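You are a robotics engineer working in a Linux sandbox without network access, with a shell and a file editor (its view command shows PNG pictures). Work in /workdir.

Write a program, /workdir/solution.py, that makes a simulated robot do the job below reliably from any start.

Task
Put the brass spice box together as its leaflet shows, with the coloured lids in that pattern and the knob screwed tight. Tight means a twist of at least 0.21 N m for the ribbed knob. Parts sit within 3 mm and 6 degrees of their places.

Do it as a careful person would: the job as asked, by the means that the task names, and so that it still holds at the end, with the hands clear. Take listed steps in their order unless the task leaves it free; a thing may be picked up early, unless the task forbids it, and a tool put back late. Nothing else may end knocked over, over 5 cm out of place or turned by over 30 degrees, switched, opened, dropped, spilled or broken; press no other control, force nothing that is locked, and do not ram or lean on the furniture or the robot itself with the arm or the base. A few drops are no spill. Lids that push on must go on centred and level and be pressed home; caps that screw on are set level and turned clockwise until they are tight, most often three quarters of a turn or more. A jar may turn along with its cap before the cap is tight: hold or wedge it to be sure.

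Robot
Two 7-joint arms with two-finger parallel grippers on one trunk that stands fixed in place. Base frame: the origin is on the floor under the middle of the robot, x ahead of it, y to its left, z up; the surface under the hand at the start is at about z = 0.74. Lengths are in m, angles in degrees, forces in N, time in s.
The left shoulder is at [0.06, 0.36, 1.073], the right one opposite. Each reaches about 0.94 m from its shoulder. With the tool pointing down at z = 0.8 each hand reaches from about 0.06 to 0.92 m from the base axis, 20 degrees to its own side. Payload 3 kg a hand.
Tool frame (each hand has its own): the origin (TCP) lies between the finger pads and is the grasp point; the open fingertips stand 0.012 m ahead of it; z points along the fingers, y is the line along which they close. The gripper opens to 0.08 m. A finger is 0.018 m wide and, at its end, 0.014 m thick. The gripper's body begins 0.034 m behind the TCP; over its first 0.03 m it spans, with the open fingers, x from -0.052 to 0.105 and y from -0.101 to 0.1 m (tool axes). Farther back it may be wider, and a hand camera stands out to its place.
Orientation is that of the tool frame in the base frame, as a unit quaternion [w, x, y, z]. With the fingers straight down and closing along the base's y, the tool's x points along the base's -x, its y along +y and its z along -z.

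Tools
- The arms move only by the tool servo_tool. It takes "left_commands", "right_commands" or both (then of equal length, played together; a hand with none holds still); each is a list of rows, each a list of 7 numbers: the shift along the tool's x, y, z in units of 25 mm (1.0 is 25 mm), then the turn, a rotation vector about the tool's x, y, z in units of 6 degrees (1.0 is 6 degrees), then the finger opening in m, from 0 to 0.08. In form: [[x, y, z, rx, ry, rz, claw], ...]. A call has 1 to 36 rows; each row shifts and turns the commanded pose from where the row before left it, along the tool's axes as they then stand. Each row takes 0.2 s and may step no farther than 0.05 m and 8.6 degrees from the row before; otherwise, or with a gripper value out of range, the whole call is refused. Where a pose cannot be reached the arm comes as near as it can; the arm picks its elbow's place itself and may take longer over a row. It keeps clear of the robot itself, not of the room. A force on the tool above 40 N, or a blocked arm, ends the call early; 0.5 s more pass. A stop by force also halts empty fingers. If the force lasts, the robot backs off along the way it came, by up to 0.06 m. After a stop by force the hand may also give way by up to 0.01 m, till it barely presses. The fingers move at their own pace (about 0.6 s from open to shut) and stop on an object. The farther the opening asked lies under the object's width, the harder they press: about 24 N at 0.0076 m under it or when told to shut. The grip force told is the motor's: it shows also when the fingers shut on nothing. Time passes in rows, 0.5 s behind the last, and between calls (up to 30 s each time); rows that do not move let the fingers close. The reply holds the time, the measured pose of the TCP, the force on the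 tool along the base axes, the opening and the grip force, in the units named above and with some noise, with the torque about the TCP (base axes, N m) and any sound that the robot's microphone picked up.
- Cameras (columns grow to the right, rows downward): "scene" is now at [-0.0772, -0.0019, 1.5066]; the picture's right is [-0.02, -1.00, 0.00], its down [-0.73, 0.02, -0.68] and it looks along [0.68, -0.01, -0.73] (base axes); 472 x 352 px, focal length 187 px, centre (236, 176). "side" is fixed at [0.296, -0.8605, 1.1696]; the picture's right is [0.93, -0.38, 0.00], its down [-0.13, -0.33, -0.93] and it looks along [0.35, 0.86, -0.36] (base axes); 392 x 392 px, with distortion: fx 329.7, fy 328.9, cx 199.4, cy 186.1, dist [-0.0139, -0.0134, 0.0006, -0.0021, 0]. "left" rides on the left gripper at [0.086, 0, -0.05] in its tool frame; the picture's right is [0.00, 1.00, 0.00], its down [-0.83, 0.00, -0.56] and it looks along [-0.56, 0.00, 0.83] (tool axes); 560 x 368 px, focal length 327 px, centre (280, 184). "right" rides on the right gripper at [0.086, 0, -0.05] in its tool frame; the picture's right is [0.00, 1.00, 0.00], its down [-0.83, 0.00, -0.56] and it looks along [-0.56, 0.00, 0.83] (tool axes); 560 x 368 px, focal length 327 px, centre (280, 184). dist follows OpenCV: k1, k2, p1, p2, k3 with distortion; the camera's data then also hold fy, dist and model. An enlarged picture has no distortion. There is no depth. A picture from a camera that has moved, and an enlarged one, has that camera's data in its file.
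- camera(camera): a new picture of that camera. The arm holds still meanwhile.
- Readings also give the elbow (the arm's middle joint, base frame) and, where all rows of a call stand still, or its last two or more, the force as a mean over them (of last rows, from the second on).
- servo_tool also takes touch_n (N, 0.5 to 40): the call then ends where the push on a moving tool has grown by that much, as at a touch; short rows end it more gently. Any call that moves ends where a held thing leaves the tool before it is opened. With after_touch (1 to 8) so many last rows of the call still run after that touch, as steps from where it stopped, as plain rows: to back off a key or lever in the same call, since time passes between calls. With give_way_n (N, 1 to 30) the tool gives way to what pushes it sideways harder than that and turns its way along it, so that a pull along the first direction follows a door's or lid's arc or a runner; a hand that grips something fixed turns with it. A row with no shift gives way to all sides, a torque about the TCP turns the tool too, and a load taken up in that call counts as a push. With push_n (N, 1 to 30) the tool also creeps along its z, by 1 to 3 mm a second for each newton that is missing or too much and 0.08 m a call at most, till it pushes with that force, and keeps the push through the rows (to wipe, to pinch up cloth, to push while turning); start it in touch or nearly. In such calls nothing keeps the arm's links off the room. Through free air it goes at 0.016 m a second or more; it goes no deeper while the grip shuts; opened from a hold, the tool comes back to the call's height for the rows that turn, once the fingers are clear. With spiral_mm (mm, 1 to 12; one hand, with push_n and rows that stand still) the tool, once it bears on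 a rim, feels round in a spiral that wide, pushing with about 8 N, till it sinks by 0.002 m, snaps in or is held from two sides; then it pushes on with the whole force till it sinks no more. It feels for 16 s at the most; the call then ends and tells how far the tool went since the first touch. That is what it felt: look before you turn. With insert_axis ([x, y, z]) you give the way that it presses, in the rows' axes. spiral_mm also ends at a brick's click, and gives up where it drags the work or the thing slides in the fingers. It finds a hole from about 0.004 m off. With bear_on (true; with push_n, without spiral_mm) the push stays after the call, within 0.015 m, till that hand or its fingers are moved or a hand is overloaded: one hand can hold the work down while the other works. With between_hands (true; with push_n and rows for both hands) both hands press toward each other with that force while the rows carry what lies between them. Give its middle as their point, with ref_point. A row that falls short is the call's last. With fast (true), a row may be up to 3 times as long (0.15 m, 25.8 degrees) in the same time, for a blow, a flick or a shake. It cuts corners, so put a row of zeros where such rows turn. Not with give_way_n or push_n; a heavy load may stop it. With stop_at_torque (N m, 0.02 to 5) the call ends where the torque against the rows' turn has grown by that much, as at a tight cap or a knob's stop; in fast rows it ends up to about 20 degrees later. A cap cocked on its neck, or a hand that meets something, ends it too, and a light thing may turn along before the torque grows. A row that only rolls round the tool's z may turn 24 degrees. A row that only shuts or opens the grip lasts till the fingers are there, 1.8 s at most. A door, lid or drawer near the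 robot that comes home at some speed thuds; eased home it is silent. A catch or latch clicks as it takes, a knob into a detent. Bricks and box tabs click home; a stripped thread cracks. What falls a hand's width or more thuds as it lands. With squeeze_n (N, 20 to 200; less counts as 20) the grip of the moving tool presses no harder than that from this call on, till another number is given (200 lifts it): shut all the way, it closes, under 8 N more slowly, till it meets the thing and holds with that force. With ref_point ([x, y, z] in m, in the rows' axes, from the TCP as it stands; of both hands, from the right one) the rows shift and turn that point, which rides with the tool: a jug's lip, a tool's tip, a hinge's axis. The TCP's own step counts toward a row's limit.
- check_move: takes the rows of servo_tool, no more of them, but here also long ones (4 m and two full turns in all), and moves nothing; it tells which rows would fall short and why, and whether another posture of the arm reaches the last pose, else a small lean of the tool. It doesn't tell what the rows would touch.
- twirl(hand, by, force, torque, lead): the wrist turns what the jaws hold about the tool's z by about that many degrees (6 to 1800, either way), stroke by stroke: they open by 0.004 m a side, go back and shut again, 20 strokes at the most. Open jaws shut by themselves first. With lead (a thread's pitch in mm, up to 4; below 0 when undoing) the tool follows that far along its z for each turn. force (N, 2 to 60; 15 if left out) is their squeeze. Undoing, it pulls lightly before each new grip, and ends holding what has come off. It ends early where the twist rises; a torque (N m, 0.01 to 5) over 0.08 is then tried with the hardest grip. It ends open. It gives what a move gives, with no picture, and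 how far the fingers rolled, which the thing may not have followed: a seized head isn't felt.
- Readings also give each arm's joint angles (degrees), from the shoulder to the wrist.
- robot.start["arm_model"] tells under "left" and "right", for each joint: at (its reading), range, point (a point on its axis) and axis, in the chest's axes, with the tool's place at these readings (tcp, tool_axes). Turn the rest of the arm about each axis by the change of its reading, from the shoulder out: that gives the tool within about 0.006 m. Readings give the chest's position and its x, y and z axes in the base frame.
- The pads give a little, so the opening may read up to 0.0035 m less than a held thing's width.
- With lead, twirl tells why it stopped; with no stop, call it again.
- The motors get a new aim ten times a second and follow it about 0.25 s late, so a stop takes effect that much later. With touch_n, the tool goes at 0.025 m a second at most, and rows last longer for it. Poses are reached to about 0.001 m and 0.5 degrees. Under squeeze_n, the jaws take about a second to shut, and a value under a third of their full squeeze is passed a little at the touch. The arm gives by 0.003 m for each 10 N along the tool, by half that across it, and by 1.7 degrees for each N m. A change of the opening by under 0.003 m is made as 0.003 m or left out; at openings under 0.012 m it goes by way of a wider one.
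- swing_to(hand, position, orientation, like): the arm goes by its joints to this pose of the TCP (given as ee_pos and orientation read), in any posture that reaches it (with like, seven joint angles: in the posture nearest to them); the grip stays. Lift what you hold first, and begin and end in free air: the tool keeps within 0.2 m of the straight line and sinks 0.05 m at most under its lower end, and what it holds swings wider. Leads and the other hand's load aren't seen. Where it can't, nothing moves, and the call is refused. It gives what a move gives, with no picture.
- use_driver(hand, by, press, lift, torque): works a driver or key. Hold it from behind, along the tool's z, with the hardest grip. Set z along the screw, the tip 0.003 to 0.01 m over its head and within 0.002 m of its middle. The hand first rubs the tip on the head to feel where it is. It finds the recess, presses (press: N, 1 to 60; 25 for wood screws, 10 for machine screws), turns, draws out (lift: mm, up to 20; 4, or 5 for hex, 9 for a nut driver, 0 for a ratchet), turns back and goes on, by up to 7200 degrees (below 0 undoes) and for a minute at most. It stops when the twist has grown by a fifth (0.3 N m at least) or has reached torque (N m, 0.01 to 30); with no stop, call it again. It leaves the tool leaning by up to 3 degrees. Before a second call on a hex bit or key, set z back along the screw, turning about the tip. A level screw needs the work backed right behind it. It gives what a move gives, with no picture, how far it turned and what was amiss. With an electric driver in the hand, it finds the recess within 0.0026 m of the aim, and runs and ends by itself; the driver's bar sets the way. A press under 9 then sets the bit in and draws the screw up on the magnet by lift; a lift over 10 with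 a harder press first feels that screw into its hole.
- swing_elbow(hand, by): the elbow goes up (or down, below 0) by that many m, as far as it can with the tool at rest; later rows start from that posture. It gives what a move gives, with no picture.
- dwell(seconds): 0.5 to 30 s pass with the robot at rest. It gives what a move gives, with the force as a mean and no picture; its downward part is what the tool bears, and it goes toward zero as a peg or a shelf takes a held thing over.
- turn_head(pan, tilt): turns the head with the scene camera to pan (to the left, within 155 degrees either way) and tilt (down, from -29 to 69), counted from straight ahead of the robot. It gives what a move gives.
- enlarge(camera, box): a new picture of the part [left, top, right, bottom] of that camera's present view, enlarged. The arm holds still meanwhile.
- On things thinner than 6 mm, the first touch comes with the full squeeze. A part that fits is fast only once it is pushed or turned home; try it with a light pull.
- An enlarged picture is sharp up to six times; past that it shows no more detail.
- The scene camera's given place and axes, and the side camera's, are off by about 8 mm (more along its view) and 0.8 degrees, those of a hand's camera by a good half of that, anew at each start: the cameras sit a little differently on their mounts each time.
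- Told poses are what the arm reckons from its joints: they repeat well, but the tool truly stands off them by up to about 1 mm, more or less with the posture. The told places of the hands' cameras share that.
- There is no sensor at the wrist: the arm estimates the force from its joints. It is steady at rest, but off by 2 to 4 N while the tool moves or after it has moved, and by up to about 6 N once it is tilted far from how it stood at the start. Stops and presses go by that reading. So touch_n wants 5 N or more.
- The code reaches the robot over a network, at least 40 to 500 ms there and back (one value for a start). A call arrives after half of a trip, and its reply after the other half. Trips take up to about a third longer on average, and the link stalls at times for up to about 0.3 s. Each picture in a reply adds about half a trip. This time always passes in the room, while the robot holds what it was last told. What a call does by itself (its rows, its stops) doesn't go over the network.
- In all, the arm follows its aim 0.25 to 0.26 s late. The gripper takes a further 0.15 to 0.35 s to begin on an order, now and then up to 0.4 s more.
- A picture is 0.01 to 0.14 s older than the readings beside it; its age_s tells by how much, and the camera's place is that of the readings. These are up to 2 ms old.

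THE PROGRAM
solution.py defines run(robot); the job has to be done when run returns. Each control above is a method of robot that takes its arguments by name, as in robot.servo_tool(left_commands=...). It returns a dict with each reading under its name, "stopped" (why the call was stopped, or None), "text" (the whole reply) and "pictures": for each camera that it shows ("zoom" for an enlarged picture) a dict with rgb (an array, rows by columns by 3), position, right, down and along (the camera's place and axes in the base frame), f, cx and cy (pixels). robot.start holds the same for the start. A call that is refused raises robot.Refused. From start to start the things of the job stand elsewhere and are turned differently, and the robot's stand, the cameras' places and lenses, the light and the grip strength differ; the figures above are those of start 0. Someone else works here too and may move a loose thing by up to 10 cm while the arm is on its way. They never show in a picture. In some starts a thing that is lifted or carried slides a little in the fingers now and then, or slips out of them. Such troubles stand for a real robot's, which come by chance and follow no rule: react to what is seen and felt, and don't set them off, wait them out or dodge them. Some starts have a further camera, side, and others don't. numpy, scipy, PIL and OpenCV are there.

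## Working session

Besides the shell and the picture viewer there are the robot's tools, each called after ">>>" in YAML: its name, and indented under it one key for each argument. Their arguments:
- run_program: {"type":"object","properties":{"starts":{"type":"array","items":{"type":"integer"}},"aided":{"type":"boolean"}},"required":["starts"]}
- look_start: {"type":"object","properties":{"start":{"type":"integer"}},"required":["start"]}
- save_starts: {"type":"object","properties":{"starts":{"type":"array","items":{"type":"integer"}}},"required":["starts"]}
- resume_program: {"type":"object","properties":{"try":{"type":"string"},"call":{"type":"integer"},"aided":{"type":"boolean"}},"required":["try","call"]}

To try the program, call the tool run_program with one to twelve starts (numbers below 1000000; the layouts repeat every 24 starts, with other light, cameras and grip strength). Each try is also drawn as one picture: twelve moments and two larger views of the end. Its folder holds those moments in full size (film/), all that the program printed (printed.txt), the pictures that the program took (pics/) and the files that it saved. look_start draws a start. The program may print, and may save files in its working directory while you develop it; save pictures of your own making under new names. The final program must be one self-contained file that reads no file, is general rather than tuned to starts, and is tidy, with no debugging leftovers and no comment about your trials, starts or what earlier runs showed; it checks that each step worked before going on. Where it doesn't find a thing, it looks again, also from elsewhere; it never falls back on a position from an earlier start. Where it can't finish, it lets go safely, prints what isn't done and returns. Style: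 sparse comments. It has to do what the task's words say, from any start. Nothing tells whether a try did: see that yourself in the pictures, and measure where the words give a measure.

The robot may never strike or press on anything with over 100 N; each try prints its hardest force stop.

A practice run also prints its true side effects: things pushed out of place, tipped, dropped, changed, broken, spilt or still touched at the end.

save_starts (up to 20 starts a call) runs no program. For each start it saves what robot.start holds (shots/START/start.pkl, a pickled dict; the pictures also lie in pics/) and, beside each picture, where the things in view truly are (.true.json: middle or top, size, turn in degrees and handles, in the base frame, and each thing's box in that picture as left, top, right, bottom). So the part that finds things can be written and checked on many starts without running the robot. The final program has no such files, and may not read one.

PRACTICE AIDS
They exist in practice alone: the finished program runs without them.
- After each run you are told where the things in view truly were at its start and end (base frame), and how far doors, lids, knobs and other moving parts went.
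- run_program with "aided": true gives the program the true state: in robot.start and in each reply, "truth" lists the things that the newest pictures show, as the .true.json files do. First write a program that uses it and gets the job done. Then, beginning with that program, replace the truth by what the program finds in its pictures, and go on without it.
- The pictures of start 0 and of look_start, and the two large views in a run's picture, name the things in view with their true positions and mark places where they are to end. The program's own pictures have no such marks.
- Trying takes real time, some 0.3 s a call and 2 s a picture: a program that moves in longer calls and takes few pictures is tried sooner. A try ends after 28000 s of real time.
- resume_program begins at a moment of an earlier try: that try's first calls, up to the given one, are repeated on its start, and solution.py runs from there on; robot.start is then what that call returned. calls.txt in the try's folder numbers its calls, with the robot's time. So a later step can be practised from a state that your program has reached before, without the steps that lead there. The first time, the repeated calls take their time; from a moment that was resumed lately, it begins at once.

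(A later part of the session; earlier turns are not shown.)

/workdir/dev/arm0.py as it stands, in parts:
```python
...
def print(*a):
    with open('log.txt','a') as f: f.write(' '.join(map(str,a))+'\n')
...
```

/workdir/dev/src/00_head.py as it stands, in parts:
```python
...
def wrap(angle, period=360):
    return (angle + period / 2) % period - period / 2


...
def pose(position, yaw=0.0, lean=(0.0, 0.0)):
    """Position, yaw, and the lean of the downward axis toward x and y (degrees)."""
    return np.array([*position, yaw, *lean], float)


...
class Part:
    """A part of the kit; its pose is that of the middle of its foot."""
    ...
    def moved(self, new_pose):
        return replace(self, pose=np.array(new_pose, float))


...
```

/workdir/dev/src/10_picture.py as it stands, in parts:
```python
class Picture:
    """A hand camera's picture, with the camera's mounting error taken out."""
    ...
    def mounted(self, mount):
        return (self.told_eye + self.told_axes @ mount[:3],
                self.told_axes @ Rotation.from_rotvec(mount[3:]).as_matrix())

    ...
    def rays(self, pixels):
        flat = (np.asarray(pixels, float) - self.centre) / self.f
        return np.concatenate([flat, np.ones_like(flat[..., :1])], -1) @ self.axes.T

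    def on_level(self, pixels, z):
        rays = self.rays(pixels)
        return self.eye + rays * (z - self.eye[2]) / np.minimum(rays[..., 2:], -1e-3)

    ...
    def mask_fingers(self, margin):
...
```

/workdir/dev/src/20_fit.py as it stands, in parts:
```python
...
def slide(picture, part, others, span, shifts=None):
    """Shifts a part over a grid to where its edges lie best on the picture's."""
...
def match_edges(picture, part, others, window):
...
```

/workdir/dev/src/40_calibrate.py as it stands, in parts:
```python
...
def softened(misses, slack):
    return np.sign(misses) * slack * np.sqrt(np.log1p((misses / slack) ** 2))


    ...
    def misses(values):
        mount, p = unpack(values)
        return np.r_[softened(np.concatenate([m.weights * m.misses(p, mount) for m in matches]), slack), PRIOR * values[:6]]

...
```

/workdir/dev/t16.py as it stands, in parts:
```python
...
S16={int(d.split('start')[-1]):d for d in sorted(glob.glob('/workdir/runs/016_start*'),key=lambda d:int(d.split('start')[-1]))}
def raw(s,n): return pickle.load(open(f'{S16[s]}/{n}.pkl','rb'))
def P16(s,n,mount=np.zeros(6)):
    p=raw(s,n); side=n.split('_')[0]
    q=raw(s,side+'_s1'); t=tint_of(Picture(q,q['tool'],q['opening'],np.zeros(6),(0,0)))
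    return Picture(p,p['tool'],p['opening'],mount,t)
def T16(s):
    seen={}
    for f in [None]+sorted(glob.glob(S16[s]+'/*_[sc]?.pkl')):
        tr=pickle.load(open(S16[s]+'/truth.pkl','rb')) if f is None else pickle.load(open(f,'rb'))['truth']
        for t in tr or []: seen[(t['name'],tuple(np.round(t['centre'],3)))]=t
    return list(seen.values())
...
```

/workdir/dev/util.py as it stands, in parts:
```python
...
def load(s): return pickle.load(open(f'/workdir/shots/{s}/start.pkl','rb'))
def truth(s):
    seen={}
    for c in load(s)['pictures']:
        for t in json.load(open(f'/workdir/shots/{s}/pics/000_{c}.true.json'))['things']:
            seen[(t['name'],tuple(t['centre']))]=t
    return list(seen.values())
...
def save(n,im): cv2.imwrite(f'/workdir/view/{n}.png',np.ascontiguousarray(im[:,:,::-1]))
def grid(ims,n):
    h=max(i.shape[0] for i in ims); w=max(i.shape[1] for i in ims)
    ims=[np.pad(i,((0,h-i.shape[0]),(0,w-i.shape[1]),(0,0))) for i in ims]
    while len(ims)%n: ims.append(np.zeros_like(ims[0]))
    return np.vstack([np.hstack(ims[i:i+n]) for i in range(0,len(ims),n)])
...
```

View /workdir/view/a.png

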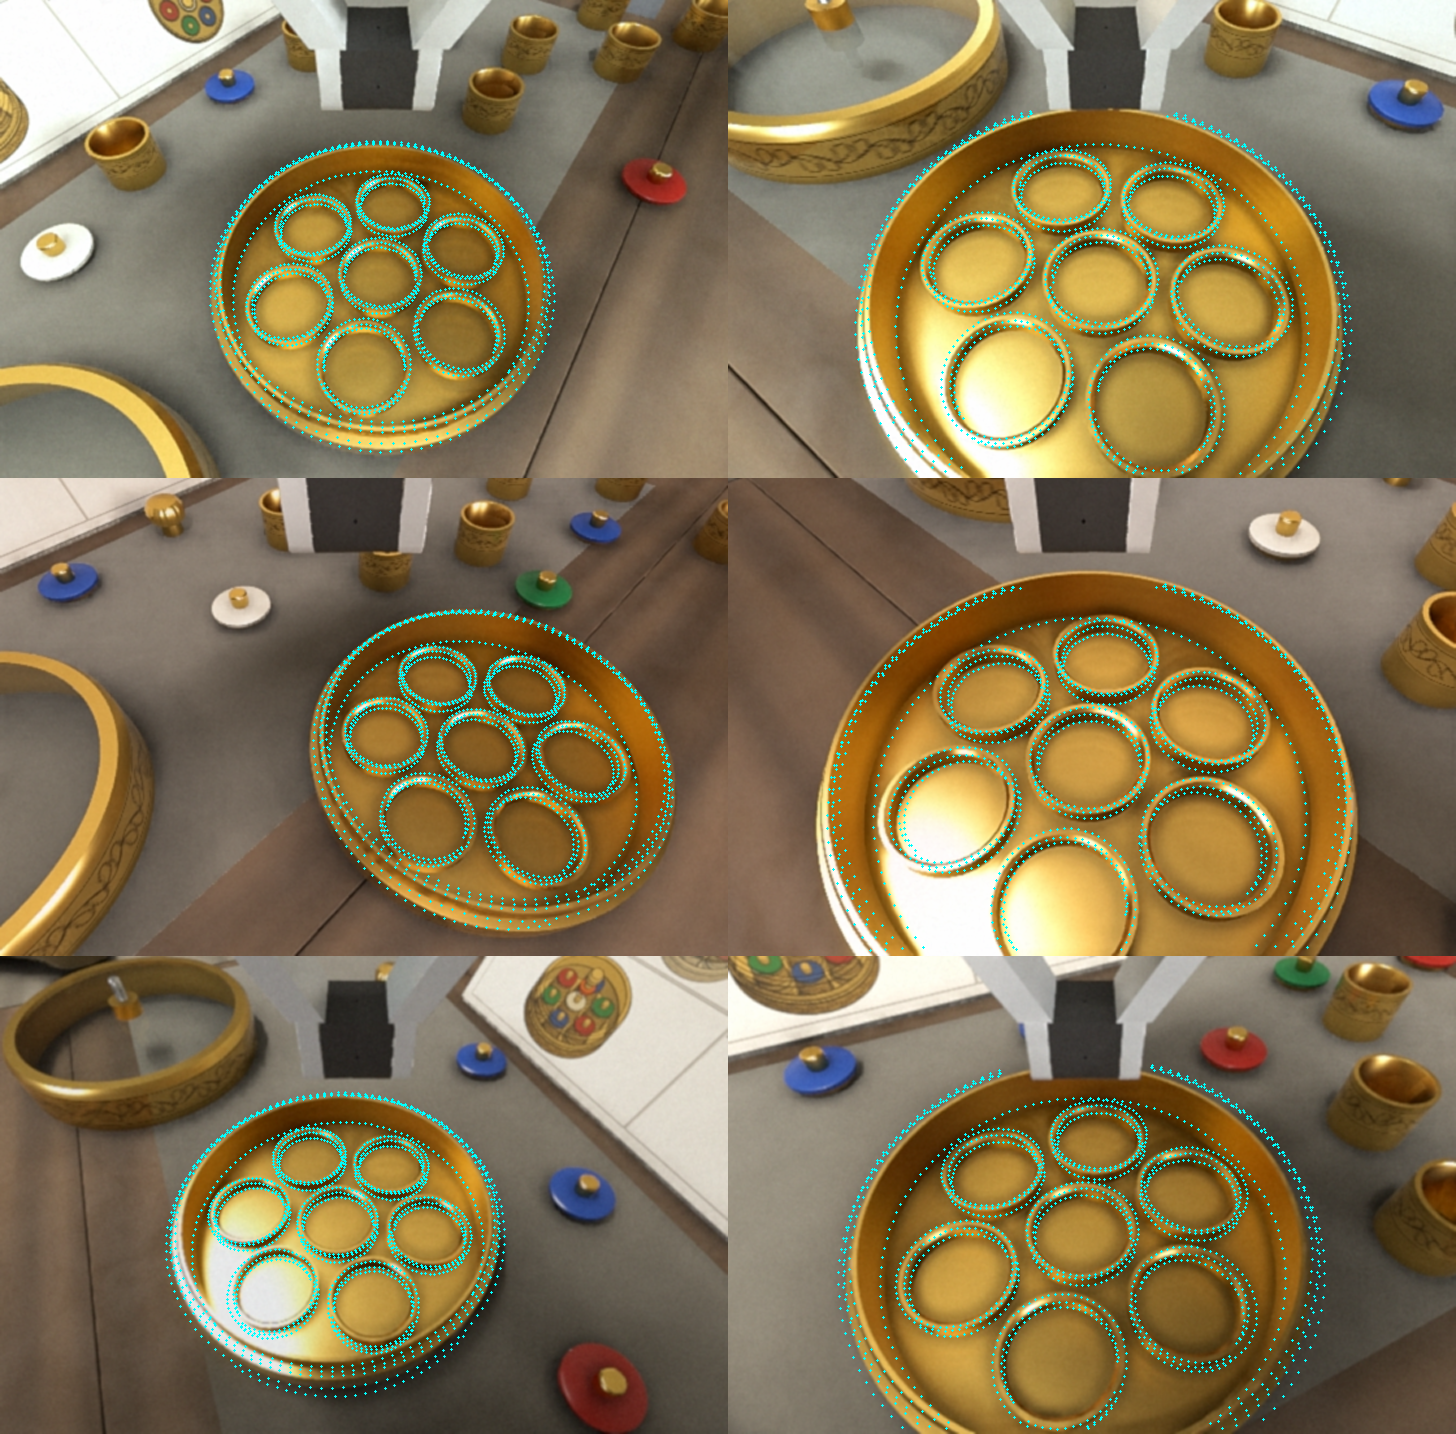

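```bash
cd /workdir/dev && cat > t_v.py <<'EOF'
from t16 import *
for s in range(24):
    for c,p in load(s)['pictures'].items():
        if c in('left','right'): print(s,c,p['rgb'].shape,{k:v for k,v in p.items() if k not in('rgb','position','right','down','along','age_s')})
EOF
python t_v.py | cut -c1-220
```

```text
0 right (368, 560, 3) {'f': 326.9, 'cx': 280.0, 'cy': 184.0}
0 left (368, 560, 3) {'f': 326.9, 'cx': 280.0, 'cy': 184.0}
1 right (368, 560, 3) {'f': 326.9, 'cx': 280.0, 'cy': 184.0}
1 left (368, 560, 3) {'f': 326.9, 'cx': 280.0, 'cy': 184.0}
2 right (368, 560, 3) {'f': 326.9, 'cx': 280.0, 'cy': 184.0}
2 left (368, 560, 3) {'f': 326.9, 'cx': 280.0, 'cy': 184.0}
3 right (368, 560, 3) {'f': 326.9, 'cx': 280.0, 'cy': 184.0}
3 left (368, 560, 3) {'f': 326.9, 'cx': 280.0, 'cy': 184.0}
4 right (368, 560, 3) {'f': 326.9, 'cx': 280.0, 'cy': 184.0}
4 left (368, 560, 3) {'f': 326.9, 'cx': 280.0, 'cy': 184.0}
5 right (368, 560, 3) {'f': 326.9, 'cx': 280.0, 'cy': 184.0}
5 left (368, 560, 3) {'f': 326.9, 'cx': 280.0, 'cy': 184.0}
6 right (368, 560, 3) {'f': 326.9, 'cx': 280.0, 'cy': 184.0}
6 left (368, 560, 3) {'f': 326.9, 'cx': 280.0, 'cy': 184.0}
7 right (368, 560, 3) {'f': 326.9, 'cx': 280.0, 'cy': 184.0}
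7 left (368, 560, 3) {'f': 326.9, 'cx': 280.0, 'cy': 184.0}
8 right (368, 560, 3) {'f': 326.9, 'cx': 280.0, 'cy': 184.0}
8 left (368, 560, 3) {'f': 326.9, 'cx': 280.0, 'cy': 184.0}
9 right (368, 560, 3) {'f': 326.9, 'cx': 280.0, 'cy': 184.0}
9 left (368, 560, 3) {'f': 326.9, 'cx': 280.0, 'cy': 184.0}
10 right (368, 560, 3) {'f': 326.9, 'cx': 280.0, 'cy': 184.0}
10 left (368, 560, 3) {'f': 326.9, 'cx': 280.0, 'cy': 184.0}
11 right (368, 560, 3) {'f': 326.9, 'cx': 280.0, 'cy': 184.0}
11 left (368, 560, 3) {'f': 326.9, 'cx': 280.0, 'cy': 184.0}
12 right (368, 560, 3) {'f': 326.9, 'cx': 280.0, 'cy': 184.0}
12 left (368, 560, 3) {'f': 326.9, 'cx': 280.0, 'cy': 184.0}
13 right (368, 560, 3) {'f': 326.9, 'cx': 280.0, 'cy': 184.0}
13 left (368, 560, 3) {'f': 326.9, 'cx': 280.0, 'cy': 184.0}
14 right (368, 560, 3) {'f': 326.9, 'cx': 280.0, 'cy': 184.0}
14 left (368, 560, 3) {'f': 326.9, 'cx': 280.0, 'cy': 184.0}
15 right (368, 560, 3) {'f': 326.9, 'cx': 280.0, 'cy': 184.0}
15 left (368, 560, 3) {'f': 326.9, 'cx': 280.0, 'cy': 184.0}
16 right (368, 560, 3) {'f': 326.9, 'cx': 280.0, 'cy': 184.0}
16 left (368, 560, 3) {'f': 326.9, 'cx': 280.0, 'cy': 184.0}
17 right (368, 560, 3) {'f': 326.9, 'cx': 280.0, 'cy': 184.0}
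17 left (368, 560, 3) {'f': 326.9, 'cx': 280.0, 'cy': 184.0}
18 right (368, 560, 3) {'f': 326.9, 'cx': 280.0, 'cy': 184.0}
18 left (368, 560, 3) {'f': 326.9, 'cx': 280.0, 'cy': 184.0}
19 right (368, 560, 3) {'f': 326.9, 'cx': 280.0, 'cy': 184.0}
19 left (368, 560, 3) {'f': 326.9, 'cx': 280.0, 'cy': 184.0}
20 right (368, 560, 3) {'f': 326.9, 'cx': 280.0, 'cy': 184.0}
20 left (368, 560, 3) {'f': 326.9, 'cx': 280.0, 'cy': 184.0}
21 right (368, 560, 3) {'f': 326.9, 'cx': 280.0, 'cy': 184.0}
21 left (368, 560, 3) {'f': 326.9, 'cx': 280.0, 'cy': 184.0}
22 right (368, 560, 3) {'f': 326.9, 'cx': 280.0, 'cy': 184.0}
22 left (368, 560, 3) {'f': 326.9, 'cx': 280.0, 'cy': 184.0}
23 right (368, 560, 3) {'f': 326.9, 'cx': 280.0, 'cy': 184.0}
23 left (368, 560, 3) {'f': 326.9, 'cx': 280.0, 'cy': 184.0}
```

```bash
cd /workdir/dev && cat > t_lens.py <<'EOF'
from t16 import *
import sys
def project(self, points, mount=None):
    mount=self.mount if mount is None else mount
    eye, axes = self.mounted(mount[:6])
    local = (points - eye) @ axes
    flat=local[..., :2] / np.maximum(local[..., 2:], 1e-3)
    r2=np.minimum((flat**2).sum(-1,keepdims=True),1.5)
    return self.centre+mount[8:10] + self.f*(1+mount[6]) *np.array([1,1+mount[10]])* flat*(1+mount[7]*r2)
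def set_mount(self,mount):
    self.mount=np.r_[mount,np.zeros(11-len(mount))]
    self.eye,self.axes=self.mounted(mount[:6]); self.clear=self.mask_fingers(0.002)
Picture.project=project; Picture.set_mount=set_mount
cal=pickle.load(open('cal16.pkl','rb'))
U=np.array([0.001]*3+[np.radians(0.1)]*3+[0.001,0.002,1,1,0.001])
def go(s,side,W):
    m,tp=cal[s,side]; ps=[P16(s,f'{side}_c{k}',m) for k in range(4)]+[P16(s,f'{side}_s0',m)]
    x=np.r_[m/U[:6],np.zeros(5),tp[:2]*1000,tp[3]]
    for w,sl in ((5,2),(4,1.5),(3,1),(2,.6),(2,.5),(1.5,.4)):
        tin=Part('tin','brass',pose([*x[11:13]/1000,TABLE],x[13]))
        M=[a for a in (match_edges(p,tin,(),w) for p in ps) if a]
        x=least_squares(lambda x:np.r_[softened(np.concatenate([a.weights*a.misses(pose([*x[11:13]/1000,TABLE],x[13]),x[:11]*U) for a in M]),sl),W*x[:11]],x,max_nfev=20).x
        for p in ps: p.set_mount(x[:11]*U)
    tin=Part('tin','brass',pose([*x[11:13]/1000,TABLE],x[13]))
    t=[t for t in T16(s) if 'tin' in t['name']][0]
    print(s,side[0],np.round(x[:3],1),np.round(x[3:6]/10,2),'f%',round(x[6]/10,2),'k1',round(x[7]*.002,3),'c',np.round(x[8:10],1),'asp%',round(x[10]/10,2),'err',np.round((tin.xy-t['centre'][:2])*1000,1),round(wrap(x[13]-t['yaw'],60),1),[round(float(np.mean(a.weights*(np.abs(a.misses(tin.pose))<0.8))),2) for a in M])
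    return ps,tin
if __name__=='__main__':
  for s in S16:
    for side in ('right','left'):
        go(s,side,np.array([.3]*3+[.5]*3+[.05,.05,.5,.5,.3]))
EOF
python t_lens.py
```

```text
0 r [ 1.3 -0.5 -2.6] [-0.31 -0.47 -0.13] f% 0.94 k1 0.002 c [ 1.4 -0.4] asp% 0.37 err [0.6 0.3] 0.5 [0.6, 0.52, 0.68, 0.49, 0.72]
0 l [6.7 1.4 0.5] [-0.3   0.23  0.58] f% 0.35 k1 -0.001 c [-0.5  0.6] asp% 0.52 err [0.2 0. ] 0.3 [0.68, 0.48, 0.58, 0.6, 0.69]
2 r [1.4 1.4 2.4] [-0.23  0.28 -0.15] f% 0.02 k1 0.004 c [-0.8  2.1] asp% -0.15 err [ 0.  -0.1] -0.1 [0.68, 0.58, 0.69, 0.58, 0.72]
2 l [-3.8 -1.2 -8.2] [-0.28 -0.08 -0.02] f% -0.15 k1 0.001 c [-0.7  1.9] asp% 0.24 err [-0.2  0. ] 0.0 [0.55, 0.52, 0.61, 0.51, 0.55]
4 r [-4.4 -0.3  1. ] [-0.44 -0.06 -0.18] f% 0.48 k1 -0.001 c [0.2 1.4] asp% -0.13 err [ 0.1 -0.6] 0.1 [0.62, 0.49, 0.69, 0.5, 0.67]
4 l [-0.9  0.7  1.9] [-0.05  0.03 -0.26] f% 0.21 k1 0.011 c [0.7 0.7] asp% 0.02 err [-0.8  1.6] 0.2 [0.73, 0.56, 0.69, 0.52, 0.73]
5 r [ 2.3 -3.3 -1.6] [-0.02 -0.17  0.05] f% 1.85 k1 -0.005 c [ 0.7 -0.4] asp% 0.18 err [ 0.5 -0.2] 0.5 [0.66, 0.5, 0.68, 0.49, 0.72]
5 l [ 3.8 -1.1 -1. ] [-0.11  0.35 -0.21] f% 2.28 k1 -0.035 c [ 3.3 -1.5] asp% 0.11 err [-0.2 -0.4] 0.4 [0.56, 0.41, 0.49, 0.41, 0.58]
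6 r [-1.9 -2.6  3.5] [ 0.3  -0.24  0.03] f% 2.58 k1 -0.022 c [-0.9 -1.4] asp% 0.04 err [ 0.3 -0.5] 0.3 [0.6, 0.45, 0.57, 0.41, 0.63]
6 l [-2.4  1.6  3.2] [-0.07 -0.27  0.46] f% 2.37 k1 -0.02 c [ 0.3 -1.9] asp% -0.22 err [-0.  -0.3] 0.0 [0.65, 0.46, 0.56, 0.43, 0.79]
8 r [ 0.6 -3.4 -9.2] [ 0.02  0.3  -0.08] f% 0.03 k1 0.0 c [-1.3  0.9] asp% -0.04 err [-0.3 -0.3] 0.4 [0.67, 0.64, 0.7, 0.6, 0.71]
8 l [-3.1  1.9 -7.3] [-0.25  0.2   0.41] f% -2.07 k1 0.068 c [0.4 0.5] asp% 0.0 err [ 0.2 -0.9] 0.0 [0.52, 0.41, 0.43, 0.36, 0.49]
9 r [-5.2  3.  10.3] [ 0.32  0.2  -0.41] f% -0.19 k1 0.005 c [ 0.8 -2.5] asp% -0.22 err [1.2 0.1] -0.1 [0.54, 0.44, 0.55, 0.52, 0.67]
9 l [-1.7 -0.9  5.1] [-0.07 -0.21  0.14] f% 1.73 k1 -0.051 c [ 0.1 -1.7] asp% 0.02 err [0.8 0.1] -0.3 [0.6, 0.46, 0.61, 0.41, 0.69]
10 r [-2.3 -1.3  0.7] [-0.21  0.2   0.12] f% -0.3 k1 0.001 c [-0.  1.] asp% 0.43 err [ 0.1 -0.1] 0.3 [0.66, 0.6, 0.68, 0.62, 0.67]
10 l [-0.4 -0.4 -3.4] [-0.65 -0.36  0.24] f% 0.01 k1 0.002 c [0.2 1.9] asp% 0.25 err [-0.7 -0.2] 0.1 [0.71, 0.57, 0.62, 0.54, 0.7]
15 r [ 2.3 -1.3  2.4] [-0.61  0.02  0.28] f% 0.41 k1 0.003 c [-0.6  1.3] asp% -0.03 err [-0.4 -0.2] 0.1 [0.63, 0.56, 0.63, 0.51, 0.61]
15 l [ 0.4 -0.3 -2. ] [-0.1   0.21 -0.4 ] f% -0.03 k1 0.006 c [-0.6  2.1] asp% 0.21 err [-1.2 -0. ] -0.1 [0.71, 0.61, 0.71, 0.61, 0.71]
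16 r [-3.5  4.4 -4. ] [-0.2   0.32 -0.3 ] f% 0.23 k1 0.003 c [-0.7  1.8] asp% -0.02 err [-0.3  1.4] 0.1 [0.69, 0.58, 0.66, 0.59, 0.71]
16 l [-2.9  2.3 -4.1] [-0.09 -0.32 -0.48] f% -0.13 k1 0.005 c [0.4 2.1] asp% 0.14 err [-0.2  0.4] -0.0 [0.71, 0.61, 0.73, 0.62, 0.73]
17 r [ 3.  -1.4 -8.7] [-0.59 -0.08  0.07] f% 0.27 k1 0.009 c [-0.8  2. ] asp% 0.25 err [0.1 0.3] -0.4 [0.69, 0.61, 0.68, 0.57, 0.73]
17 l [ 0.4  1.1 -7.1] [-0.85 -0.43 -0.02] f% -0.27 k1 0.011 c [-0.   1.1] asp% 0.33 err [0.  0.2] -0.5 [0.7, 0.58, 0.64, 0.57, 0.69]
22 r [-1.4  2.9  2.8] [-0.84 -0.26 -0.08] f% 0.16 k1 0.005 c [-0.   0.9] asp% 0.13 err [-0.5 -0.4] -0.2 [0.69, 0.59, 0.71, 0.58, 0.77]
22 l [ 3.5 -4.5 -2.4] [-0.36  0.15  0.11] f% 0.69 k1 -0.004 c [-1.4  2. ] asp% 0.17 err [-1.3  0.3] -0.1 [0.69, 0.52, 0.6, 0.57, 0.75]
```

```bash
cd /workdir/dev && cat > t_v.py <<'EOF'
from t16 import *
for s in range(24):
    T=truth(s); o={}
    for t in T:
        k='tin' if 'tin' in t['name'] else 'cover' if 'cover' in t['name'] else 'lid' if 'lid' in t['name'] else 'cup'
        o.setdefault(k,(t.get('size'),t['foot_top_z']))
    print(s,[o.get(k) for k in ('tin','cup')])
print(T[0])
EOF
python t_v.py | cut -c1-420
```

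```text
0 [([0.194, 0.194, 0.031], [0.74, 0.771]), ([0.042, 0.042, 0.034], [0.74, 0.774])]
1 [([0.194, 0.194, 0.031], [0.74, 0.771]), ([0.042, 0.042, 0.034], [0.74, 0.774])]
2 [([0.194, 0.194, 0.031], [0.74, 0.771]), ([0.042, 0.042, 0.034], [0.74, 0.774])]
3 [([0.194, 0.194, 0.031], [0.74, 0.771]), ([0.042, 0.042, 0.034], [0.74, 0.774])]
4 [([0.194, 0.194, 0.031], [0.74, 0.771]), ([0.042, 0.042, 0.034], [0.74, 0.774])]
5 [([0.194, 0.194, 0.031], [0.74, 0.771]), ([0.042, 0.042, 0.034], [0.74, 0.774])]
6 [([0.194, 0.194, 0.031], [0.74, 0.771]), ([0.042, 0.042, 0.034], [0.74, 0.774])]
7 [([0.194, 0.194, 0.031], [0.74, 0.771]), ([0.042, 0.042, 0.034], [0.74, 0.774])]
8 [([0.194, 0.194, 0.031], [0.74, 0.771]), ([0.042, 0.042, 0.034], [0.74, 0.774])]
9 [([0.194, 0.194, 0.031], [0.74, 0.771]), ([0.042, 0.042, 0.034], [0.74, 0.774])]
10 [([0.194, 0.194, 0.031], [0.74, 0.771]), ([0.042, 0.042, 0.034], [0.74, 0.774])]
11 [([0.194, 0.194, 0.031], [0.74, 0.771]), ([0.042, 0.042, 0.034], [0.74, 0.774])]
12 [([0.194, 0.194, 0.031], [0.74, 0.771]), ([0.042, 0.042, 0.034], [0.74, 0.774])]
13 [([0.194, 0.194, 0.031], [0.74, 0.771]), ([0.042, 0.042, 0.034], [0.74, 0.774])]
14 [([0.194, 0.194, 0.031], [0.74, 0.771]), ([0.042, 0.042, 0.034], [0.74, 0.774])]
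15 [([0.194, 0.194, 0.031], [0.74, 0.771]), ([0.042, 0.042, 0.034], [0.74, 0.774])]
16 [([0.194, 0.194, 0.031], [0.74, 0.771]), ([0.042, 0.042, 0.034], [0.74, 0.774])]
17 [([0.194, 0.194, 0.031], [0.74, 0.771]), ([0.042, 0.042, 0.034], [0.74, 0.774])]
18 [([0.194, 0.194, 0.031], [0.74, 0.771]), ([0.042, 0.042, 0.034], [0.74, 0.774])]
19 [([0.194, 0.194, 0.031], [0.74, 0.771]), ([0.042, 0.042, 0.034], [0.74, 0.774])]
20 [([0.194, 0.194, 0.031], [0.74, 0.771]), ([0.042, 0.042, 0.034], [0.74, 0.774])]
21 [([0.194, 0.194, 0.031], [0.74, 0.771]), ([0.042, 0.042, 0.034], [0.74, 0.774])]
22 [([0.194, 0.194, 0.031], [0.74, 0.771]), ([0.042, 0.042, 0.034], [0.74, 0.774])]
23 [([0.194, 0.194, 0.031], [0.74, 0.771]), ([0.042, 0.042, 0.034], [0.74, 0.774])]
{'name': 'round spice tin', 'centre': [0.538, -0.036, 0.755], 'size': [0.194, 0.194, 0.031], 'yaw': -179.0, 'tilt': 0, 'foot_top_z': [0.74, 0.771], 'box': [123, 187, 198, 228]}
```

```bash
cd /workdir/dev && cat > src/40_calibrate.py <<'EOF'
MOUNT_UNITS = np.array([0.001] * 3 + [np.radians(0.1)] * 3)
MOUNT_PRIOR = np.array([0.3] * 3 + [0.6] * 3)


def softened(misses, slack):
    return np.sign(misses) * slack * np.sqrt(np.log1p((misses / slack) ** 2))


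def adjust(pictures, tins, mount, rounds):
    """Fits the camera's mount and one pose of the tin to all pictures, beginning from one pose per picture."""
    def unpack(values):
        return values[:6] * MOUNT_UNITS, pose([*values[6:8] / 1000, TABLE], values[8])

    def misses(values):
        mount, p = unpack(values)
        edges = np.concatenate([m.weights * m.misses(p, mount) for m in matches])
        return np.r_[softened(edges, slack), MOUNT_PRIOR * values[:6]]

    guess = np.r_[mount / MOUNT_UNITS, np.mean([tin.xy for tin in tins], 0) * 1000, tins[0].pose[3]]
    for window, slack in rounds:
        matches = [m for m in (match_edges(picture, tin, (), window) for picture, tin in zip(pictures, tins)) if m]
        if len(matches) < 3:
            return mount, replace(tins[0], score=0.0)
        guess = least_squares(misses, guess, max_nfev=8).x
        mount, p = unpack(guess)
        tins = [tins[0].moved(p)] * len(pictures)
        for picture in pictures:
            picture.set_mount(mount)
    return mount, replace(tins[0], score=np.mean([np.mean(m.weights * (np.abs(m.misses(p)) < 0.8)) for m in matches]))


def calibrate(pictures, tin):
    """Solves for a camera's mounting error from pictures of the tin taken from several sides."""
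    trials = []
    for ahead in (-0.012, -0.006, 0.0, 0.006, 0.012):
        mount = np.array([0, 0, ahead, 0, 0, 0])
        for picture in pictures:
            picture.set_mount(mount)
        tins = [slide(picture, slide(picture, tin, (), 0.018), (), 0.003) for picture in pictures]
        trials.append(adjust(pictures, tins, mount, ((3.0, 3.0), (3.0, 1.0), (2.0, 0.6))))
    mount, tin = max(trials, key=lambda trial: trial[1].score)
    for picture in pictures:
        picture.set_mount(mount)
    return adjust(pictures, [tin] * len(pictures), mount, ((3.0, 1.0), (2.0, 0.5), (1.5, 0.4), (1.5, 0.4)))


EOF
cat > t_c2.py <<'EOF'
from t16 import *
import time,sys
from multiprocessing import Pool
true=pickle.load(open('truecal.pkl','rb'))
def go(a):
    s,side=a
    t=[t for t in T16(s) if 'tin' in t['name']][0]
    ps=[P16(s,f'{side}_c{k}') for k in range(4)]+[P16(s,f'{side}_s0')]; t0=time.time()
    m,tin=calibrate(ps,Part('tin','brass',pose([*np.array(t['centre'][:2])+[0.004,-0.003],TABLE],t['yaw']+1)))
    o=f"{s} {side[0]} {np.round(m[:3]*1000,1)} {np.round(np.degrees(m[3:]),2)} err {np.round((tin.xy-t['centre'][:2])*1000,1)} {round(wrap(tin.pose[3]-t['yaw'],60),1)} {round(tin.score,2)} {round(time.time()-t0,1)}"
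    if side=='right' and s in true: o+=f"\n   T{np.round(true[s][:3]*1000,1)} {np.round(np.degrees(true[s][3:]),2)}"
    return a,(m,tin.pose),o
out={}
with Pool(2) as pool:
  for a,r,o in pool.imap(go,[(s,side) for s in S16 for side in('right','left')]): out[a]=r; print(o)
pickle.dump(out,open('cal16.pkl','wb'))
EOF
OMP_NUM_THREADS=1 OPENBLAS_NUM_THREADS=1 python t_c2.py
```

```text
0 r [ 1.6  0.6 -0.3] [-0.11 -0.8   0.02] err [0.4 0.4] 0.3 0.6299999952316284 9.3
   T[ 1.   0.3 -0.7] [-0.17 -0.72 -0.09]
0 l [6.6 2.3 1.5] [-0.03  0.31  0.5 ] err [ 0.1 -0.1] 0.4 0.5899999737739563 9.4
2 r [1.7 1.2 2.7] [ 0.06  0.34 -0.19] err [ 0. -0.] -0.1 0.6399999856948853 6.2
2 l [-3.6 -1.2 -8.1] [ 0.03 -0.04 -0.07] err [-0.2  0.1] 0.1 0.5600000023841858 7.3
4 r [-4.4 -0.5  2.4] [-0.29 -0.09 -0.19] err [-0.1 -0.3] 0.2 0.6499999761581421 5.2
   T[-4.1  0.1  2.9] [-0.15 -0.06  0.04]
4 l [-1.2  0.9  2.9] [ 0.12  0.01 -0.3 ] err [-0.7  1.7] 0.3 0.6399999856948853 5.1
5 r [ 2.2 -1.4  2.7] [ 0.33 -0.31  0.2 ] err [0.3 0.2] 0.5 0.6899999976158142 4.8
5 l [3.3 0.1 3.6] [-0.11 -0.1  -0.23] err [-0.2 -0.3] 0.4 0.5799999833106995 4.7
6 r [-1.2 -2.1  9.2] [ 0.15 -0.29  0.05] err [ 0.3 -0.3] 0.2 0.6299999952316284 4.2
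   T[-1.  -1.2  9. ] [ 0.25 -0.32 -0.14]
6 l [-3.   3.5  8.1] [-0.03 -0.16  0.25] err [-0.1 -0.5] 0.3 0.6600000262260437 4.0
8 r [ 0.8 -3.5 -9.1] [ 0.14  0.45 -0.14] err [-0.3 -0.3] 0.4 0.6800000071525574 3.4
8 l [ -1.8   0.9 -11.3] [-0.47 -0.06  0.14] err [0.  0.1] 0.5 0.6100000143051147 3.5
9 r [-5.6  4.3 12. ] [ 0.07  0.16 -0.41] err [ 0.4 -0.4] -0.3 0.6299999952316284 3.0
   T[-4.3  3.7 10.9] [-0.04 -0.14 -0.43]
9 l [-1.5 -0.1  8. ] [-0.2  -0.26  0.06] err [0.8 0. ] -0.1 0.6299999952316284 3.3
10 r [-2.5 -0.6  0.5] [0.08 0.26 0.14] err [ 0.1 -0.2] 0.3 0.6399999856948853 3.9
   T[-1.9  0.   0.4] [0.14 0.28 0.18]
10 l [-0.5 -0.  -2.9] [-0.27 -0.38  0.23] err [-0.7 -0.1] 0.1 0.6200000047683716 3.6
15 r [ 2.6 -1.1  3.4] [-0.37  0.03  0.31] err [-0.4 -0.2] 0.1 0.6100000143051147 3.3
15 l [ 0.4 -0.3 -1.5] [ 0.23  0.29 -0.33] err [-1.2 -0.1] -0.2 0.6800000071525574 3.6
16 r [-3.1  4.4 -3.2] [ 0.1   0.36 -0.36] err [-0.3  1.5] 0.2 0.6600000262260437 5.8
   T[-3.8  3.7 -3.2] [ 0.04  0.32 -0.41]
16 l [-2.9  2.2 -3.9] [ 0.21 -0.4  -0.46] err [-0.2  0.4] -0.0 0.6700000166893005 6.6
17 r [ 3.3 -0.5 -7.5] [-0.09 -0.03  0.11] err [0.1 0.4] -0.4 0.6700000166893005 6.3
17 l [ 0.5  1.8 -6.8] [-0.57 -0.45 -0.02] err [0.  0.3] -0.5 0.6299999952316284 7.0
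22 r [-1.3  3.5  3.5] [-0.57 -0.31 -0.05] err [-0.5 -0.4] -0.2 0.6600000262260437 8.2
22 l [ 3.6 -5.2 -0.5] [-0.12  0.36  0.17] err [-1.3  0.2] -0.2 0.6200000047683716 8.7
```

```bash
cd /workdir/dev && sed -i 's/for ahead in (-0.012, -0.006, 0.0, 0.006, 0.012):/for ahead in np.linspace(-0.018, 0.018, 7):/' src/40_calibrate.py && cat > t_v.py <<'EOF'
from t16 import *
import sys
ims=[]
for s in map(int,sys.argv[1:]):
    for n in ('left_s1','right_s1','left_s0','right_s0'):
        ims.append(raw(s,n)['rgb'][::-1,::-1])
save('a',grid(ims,2))
EOF
python t_v.py 2 9
```

```text
(no output)
```

View /workdir/view/a.png

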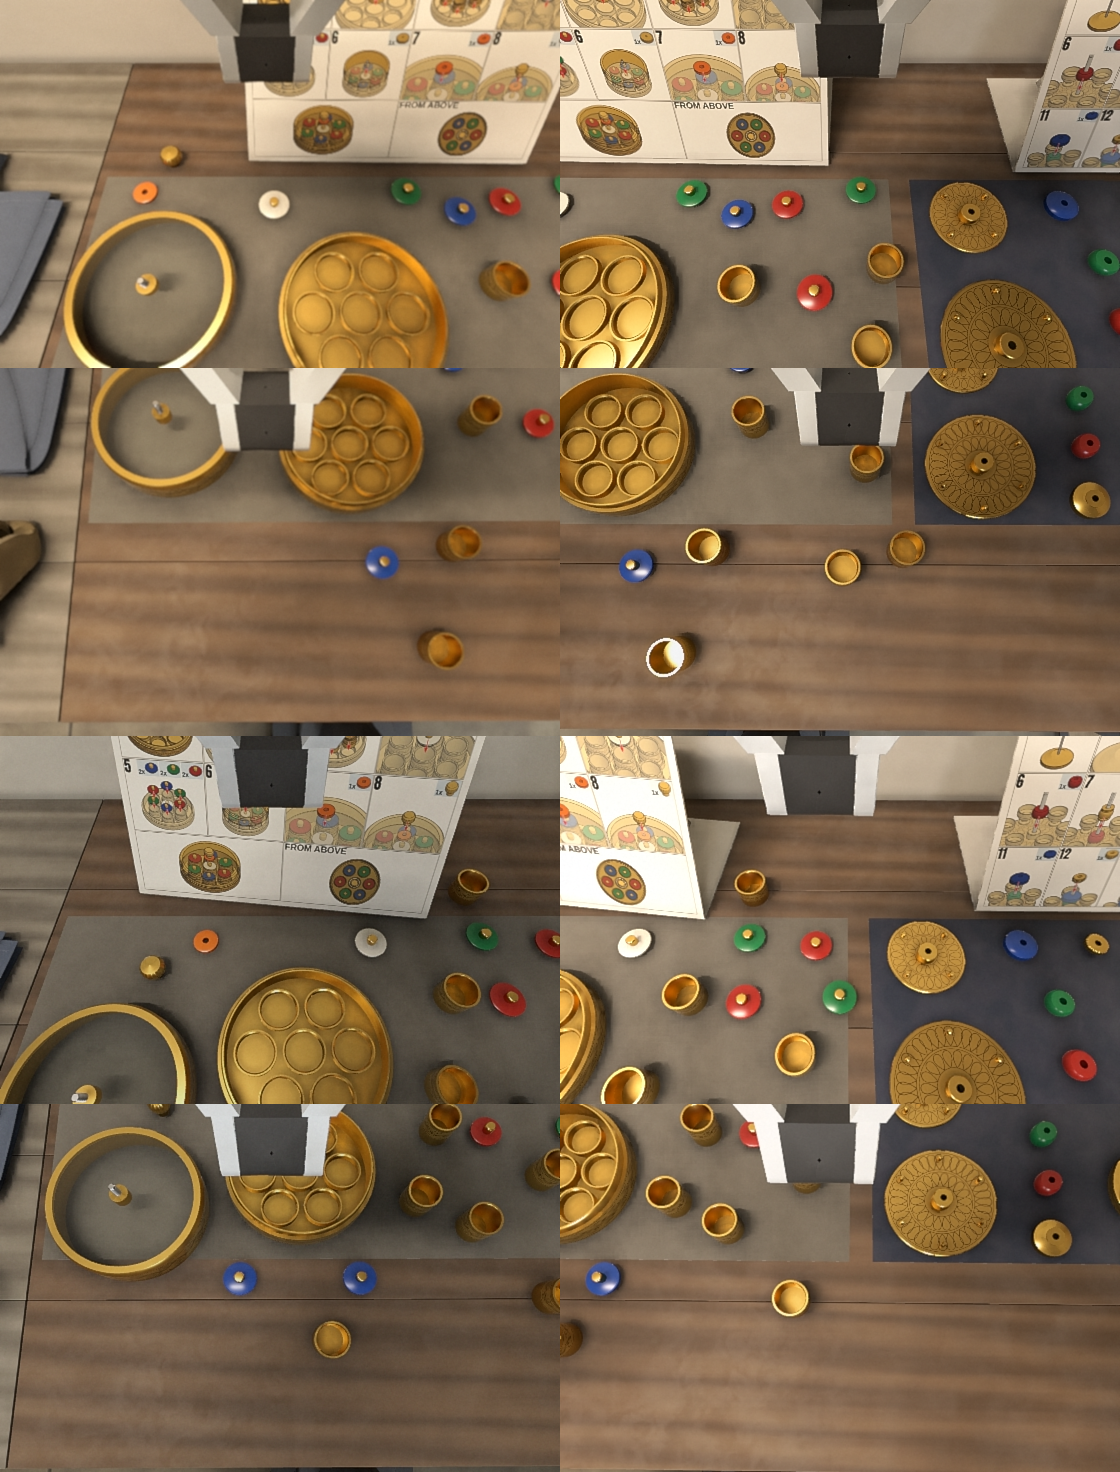

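```bash
cd /workdir/dev && ls ../runs/004_start0/*.pkl | tr '\n' ' '; cat > t_v.py <<'EOF'
from t16 import *
ims=[]
for f in sorted(glob.glob('../runs/004_start0/*l[123]*.pkl')):
    p=pickle.load(open(f,'rb')); ims.append(p['rgb'][::-1,::-1]); print(f,np.round(p['position'],3),np.round(p['along'],2))
ims.append(cv2.resize(load(9)['pictures']['side']['rgb'][40:300],None,fx=1.4,fy=1.4) if 'side' in load(9)['pictures'] else cv2.resize(load(0)['pictures']['side']['rgb'][40:300],None,fx=1.4,fy=1.4))
save('a',grid(ims,2))
EOF
python t_v.py
```

```text
../runs/004_start0/h1.pkl ../runs/004_start0/h1z.pkl ../runs/004_start0/h2.pkl ../runs/004_start0/h2z.pkl ../runs/004_start0/h3own.pkl ../runs/004_start0/h3z.pkl ../runs/004_start0/l1.pkl ../runs/004_start0/l2.pkl ../runs/004_start0/l3.pkl ../runs/004_start0/s_cover.pkl ../runs/004_start0/s_cup.pkl ../runs/004_start0/s_cup2.pkl ../runs/004_start0/s_knob.pkl ../runs/004_start0/s_lid.pkl ../runs/004_start0/s_lid2.pkl ../runs/004_start0/s_stud.pkl ../runs/004_start0/s_tin.pkl ../runs/004_start0/s_tin2.pkl ../runs/004_start0/s_washer.pkl ../runs/004_start0/tin0.pkl ../runs/004_start0/tin1.pkl ../runs/004_start0/tin2.pkl ../runs/004_start0/tin3.pkl ../runs/004_start0/tin4.pkl ../runs/004_start0/tin5.pkl ../runs/004_start0/tin6.pkl ../runs/004_start0/tin7.pkl Traceback (most recent call last):
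  File "/workdir/dev/t_v.py", line 4, in <module>
    p=pickle.load(open(f,'rb')); ims.append(p['rgb'][::-1,::-1]); print(f,np.round(p['position'],3),np.round(p['along'],2))
                                            ~^^^^^^^
TypeError: tuple indices must be integers or slices, not str
```

View /workdir/view/a.png

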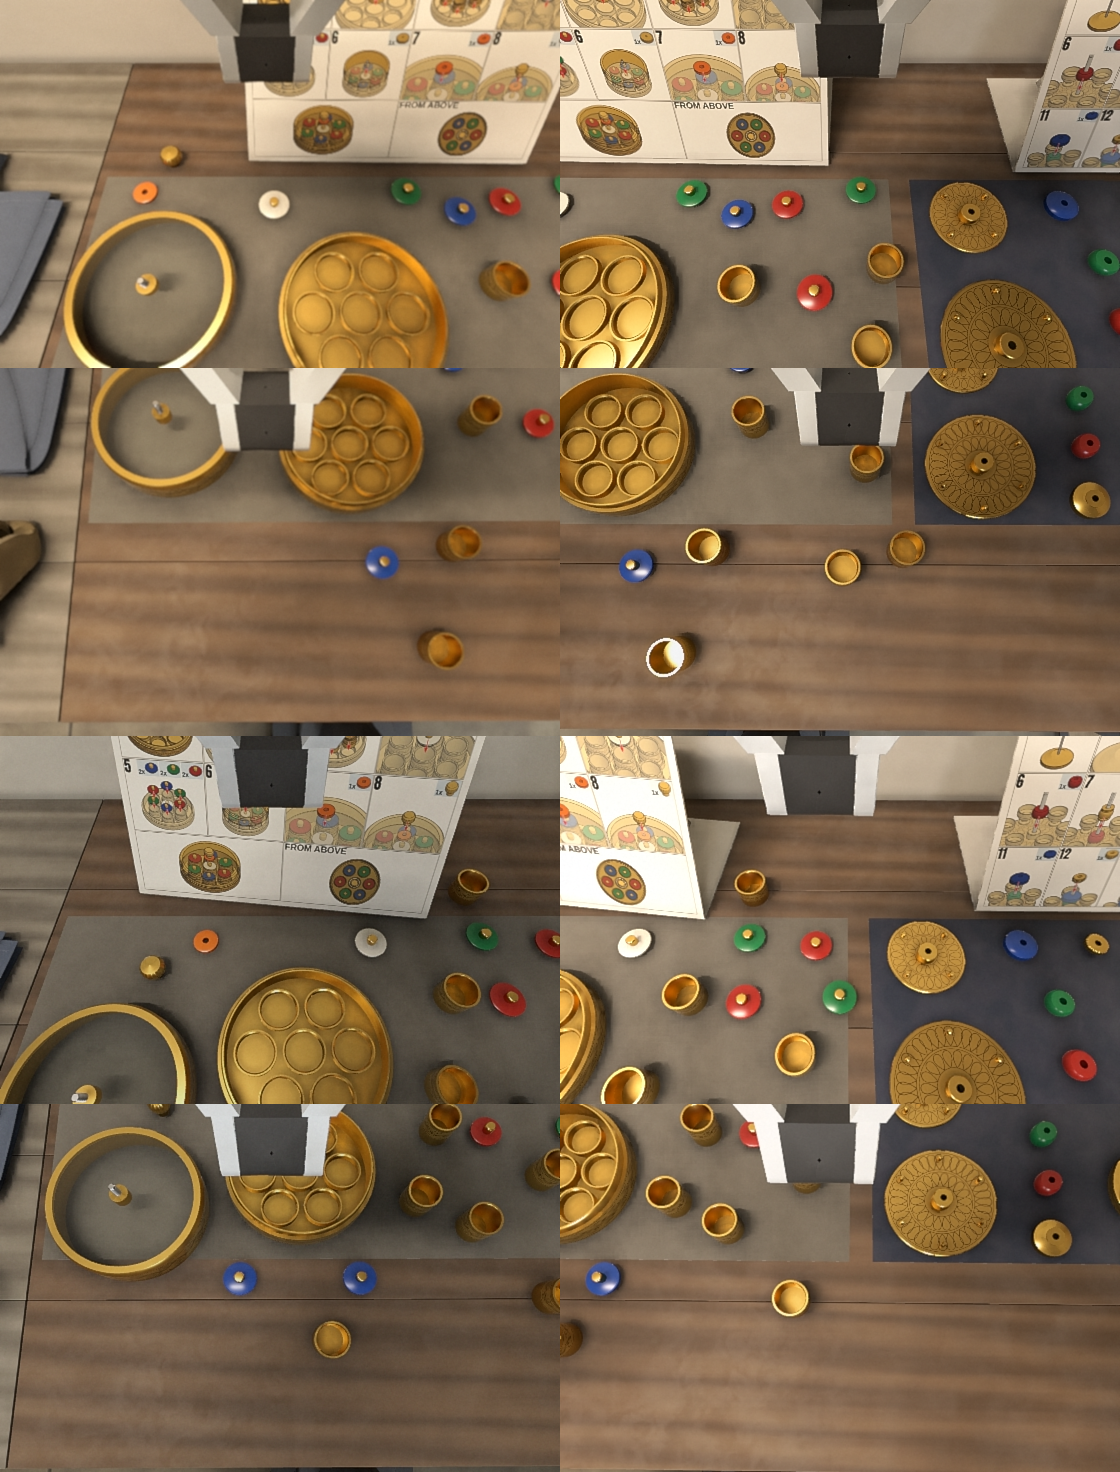

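```bash
cd /workdir/dev && cat > t_v.py <<'EOF'
from t16 import *
ims=[]
for f in sorted(glob.glob('../runs/004_start0/l[123].pkl')):
    p=pickle.load(open(f,'rb')); p=[q for q in p if isinstance(q,dict) and 'rgb' in q][0]; ims.append(p['rgb'][::-1,::-1]); print(f,np.round(p['position'],3),np.round(p['along'],2))
ims.append(cv2.resize(load(0)['pictures']['side']['rgb'][40:300],None,fx=1.4,fy=1.4))
save('a',grid(ims,2))
EOF
python t_v.py
```

```text
../runs/004_start0/l1.pkl [ 0.645 -0.421  0.951] [ 0.69  0.58 -0.44]
../runs/004_start0/l2.pkl [ 0.632 -0.302  1.099] [ 0.57  0.   -0.82]
../runs/004_start0/l3.pkl [ 0.501 -0.3    1.06 ] [ 0.86 -0.   -0.51]
```

View /workdir/view/a.png

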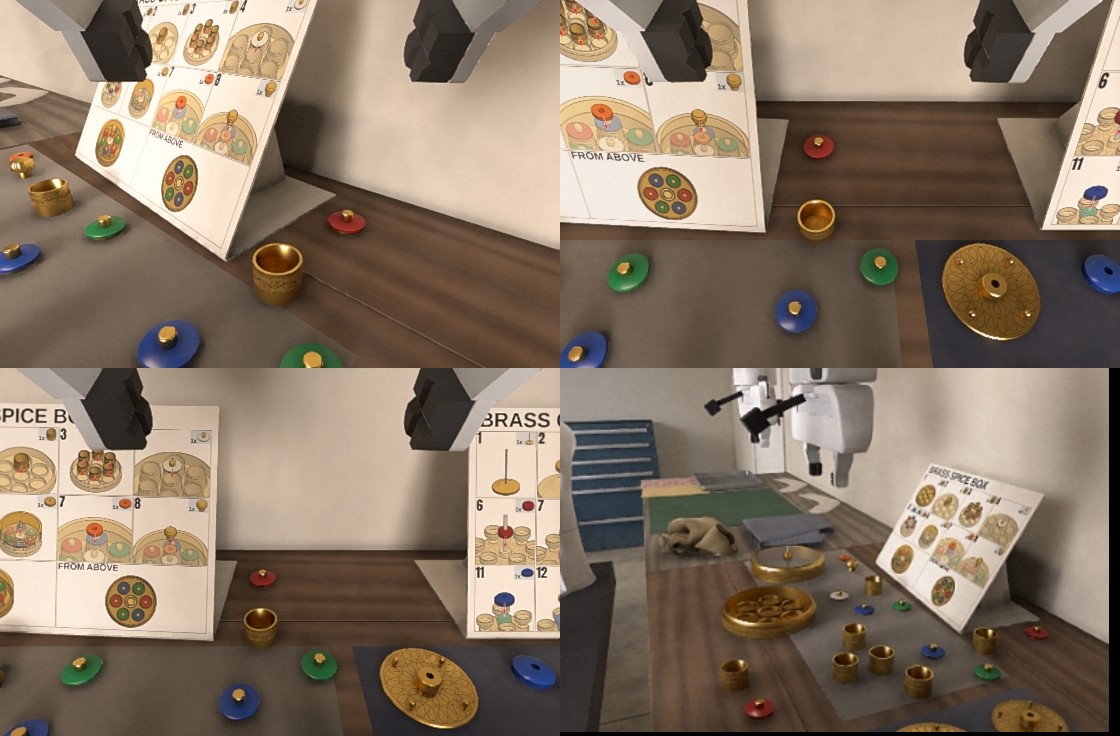

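```bash
cd /workdir/dev && cat > t_v.py <<'EOF'
from t16 import *
cal=pickle.load(open('cal16.pkl','rb')); m=cal[0,'right'][0]
ps=[]
for f in sorted(glob.glob('../runs/004_start0/l[123].pkl')):
    p=pickle.load(open(f,'rb')); p=[q for q in p if isinstance(q,dict) and 'rgb' in q][0]; ps.append(Picture(p,pose([0,0,2]),0,m,(0,0)))
f=lambda u,v:np.array([560-u,368-v],float)
print('BR',[ps[i].on_level(f(*q),TABLE).round(4) for i,q in enumerate([(226,259),(205,232),(214,272)])])
print('base',[ps[i].on_level(f(*q),TABLE).round(4) for i,q in enumerate([(335,194),(227,119),(237,193)])])
print('wall',ps[0].on_level(f(559,250),TABLE),ps[1].on_level(f(300,101),TABLE),ps[2].on_level(f(300,183),TABLE))
print('lamp BL',ps[2].on_level(f(467,270),TABLE),ps[1].on_level(f(1042-560,230),TABLE),'base',ps[1].on_level(f(999-560,119),TABLE))
print('BL',ps[0].on_level(f(76,159),TABLE))
B=ps[1].on_level(f(205,232),TABLE); L=ps[0].on_level(f(76,159),TABLE); d=(L-B)/np.linalg.norm(L-B); print(np.linalg.norm(L-B),d)
for i,q in ((2,(219,38)),(0,(321,0))):
    r=ps[i].rays(f(*q)); t=((B-ps[i].eye)@d)/(r@d); print('top',ps[i].eye+t*r)
# plane through l1's right edge with l3's ray to the top corner
n=np.cross(ps[0].rays(f(321,0)),ps[0].rays(f(226,259))); r=ps[2].rays(f(219,38)); X=ps[2].eye+r*((ps[0].eye-ps[2].eye)@n)/(r@n); print('top',X,X-B,np.linalg.norm(X-B),np.degrees(np.arctan2(X[2]-B[2],np.hypot(*(X-B)[:2]))))
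EOF
python t_v.py
```

```text
BR [array([ 0.8125, -0.2118,  0.74  ]), array([ 0.8103, -0.2141,  0.74  ]), array([ 0.8119, -0.2178,  0.74  ])]
base [array([ 1.0049, -0.2231,  0.74  ]), array([ 1.0036, -0.2238,  0.74  ]), array([ 1.0056, -0.2285,  0.74  ])]
wall [ 1.04541494 -0.46968809  0.74      ] [ 1.04541109 -0.33858822  0.74      ] [ 1.04168445 -0.34587552  0.74      ]
lamp BL [ 0.81444353 -0.55477906  0.74      ] [ 0.81300475 -0.55306044  0.74      ] base [ 1.00521419 -0.55434672  0.74      ]
BL [0.82941702 0.19367828 0.74      ]
0.4081882374000187 [0.04683218 0.99890277 0.        ]
top [ 0.98111111 -0.22207029  1.00288229]
top [ 0.94853456 -0.22054299  0.97343141]
top [ 0.96216094 -0.22506765  1.00516682] [ 0.15186026 -0.01100557  0.26516682] 0.3057713214504182 60.135598928291664
```

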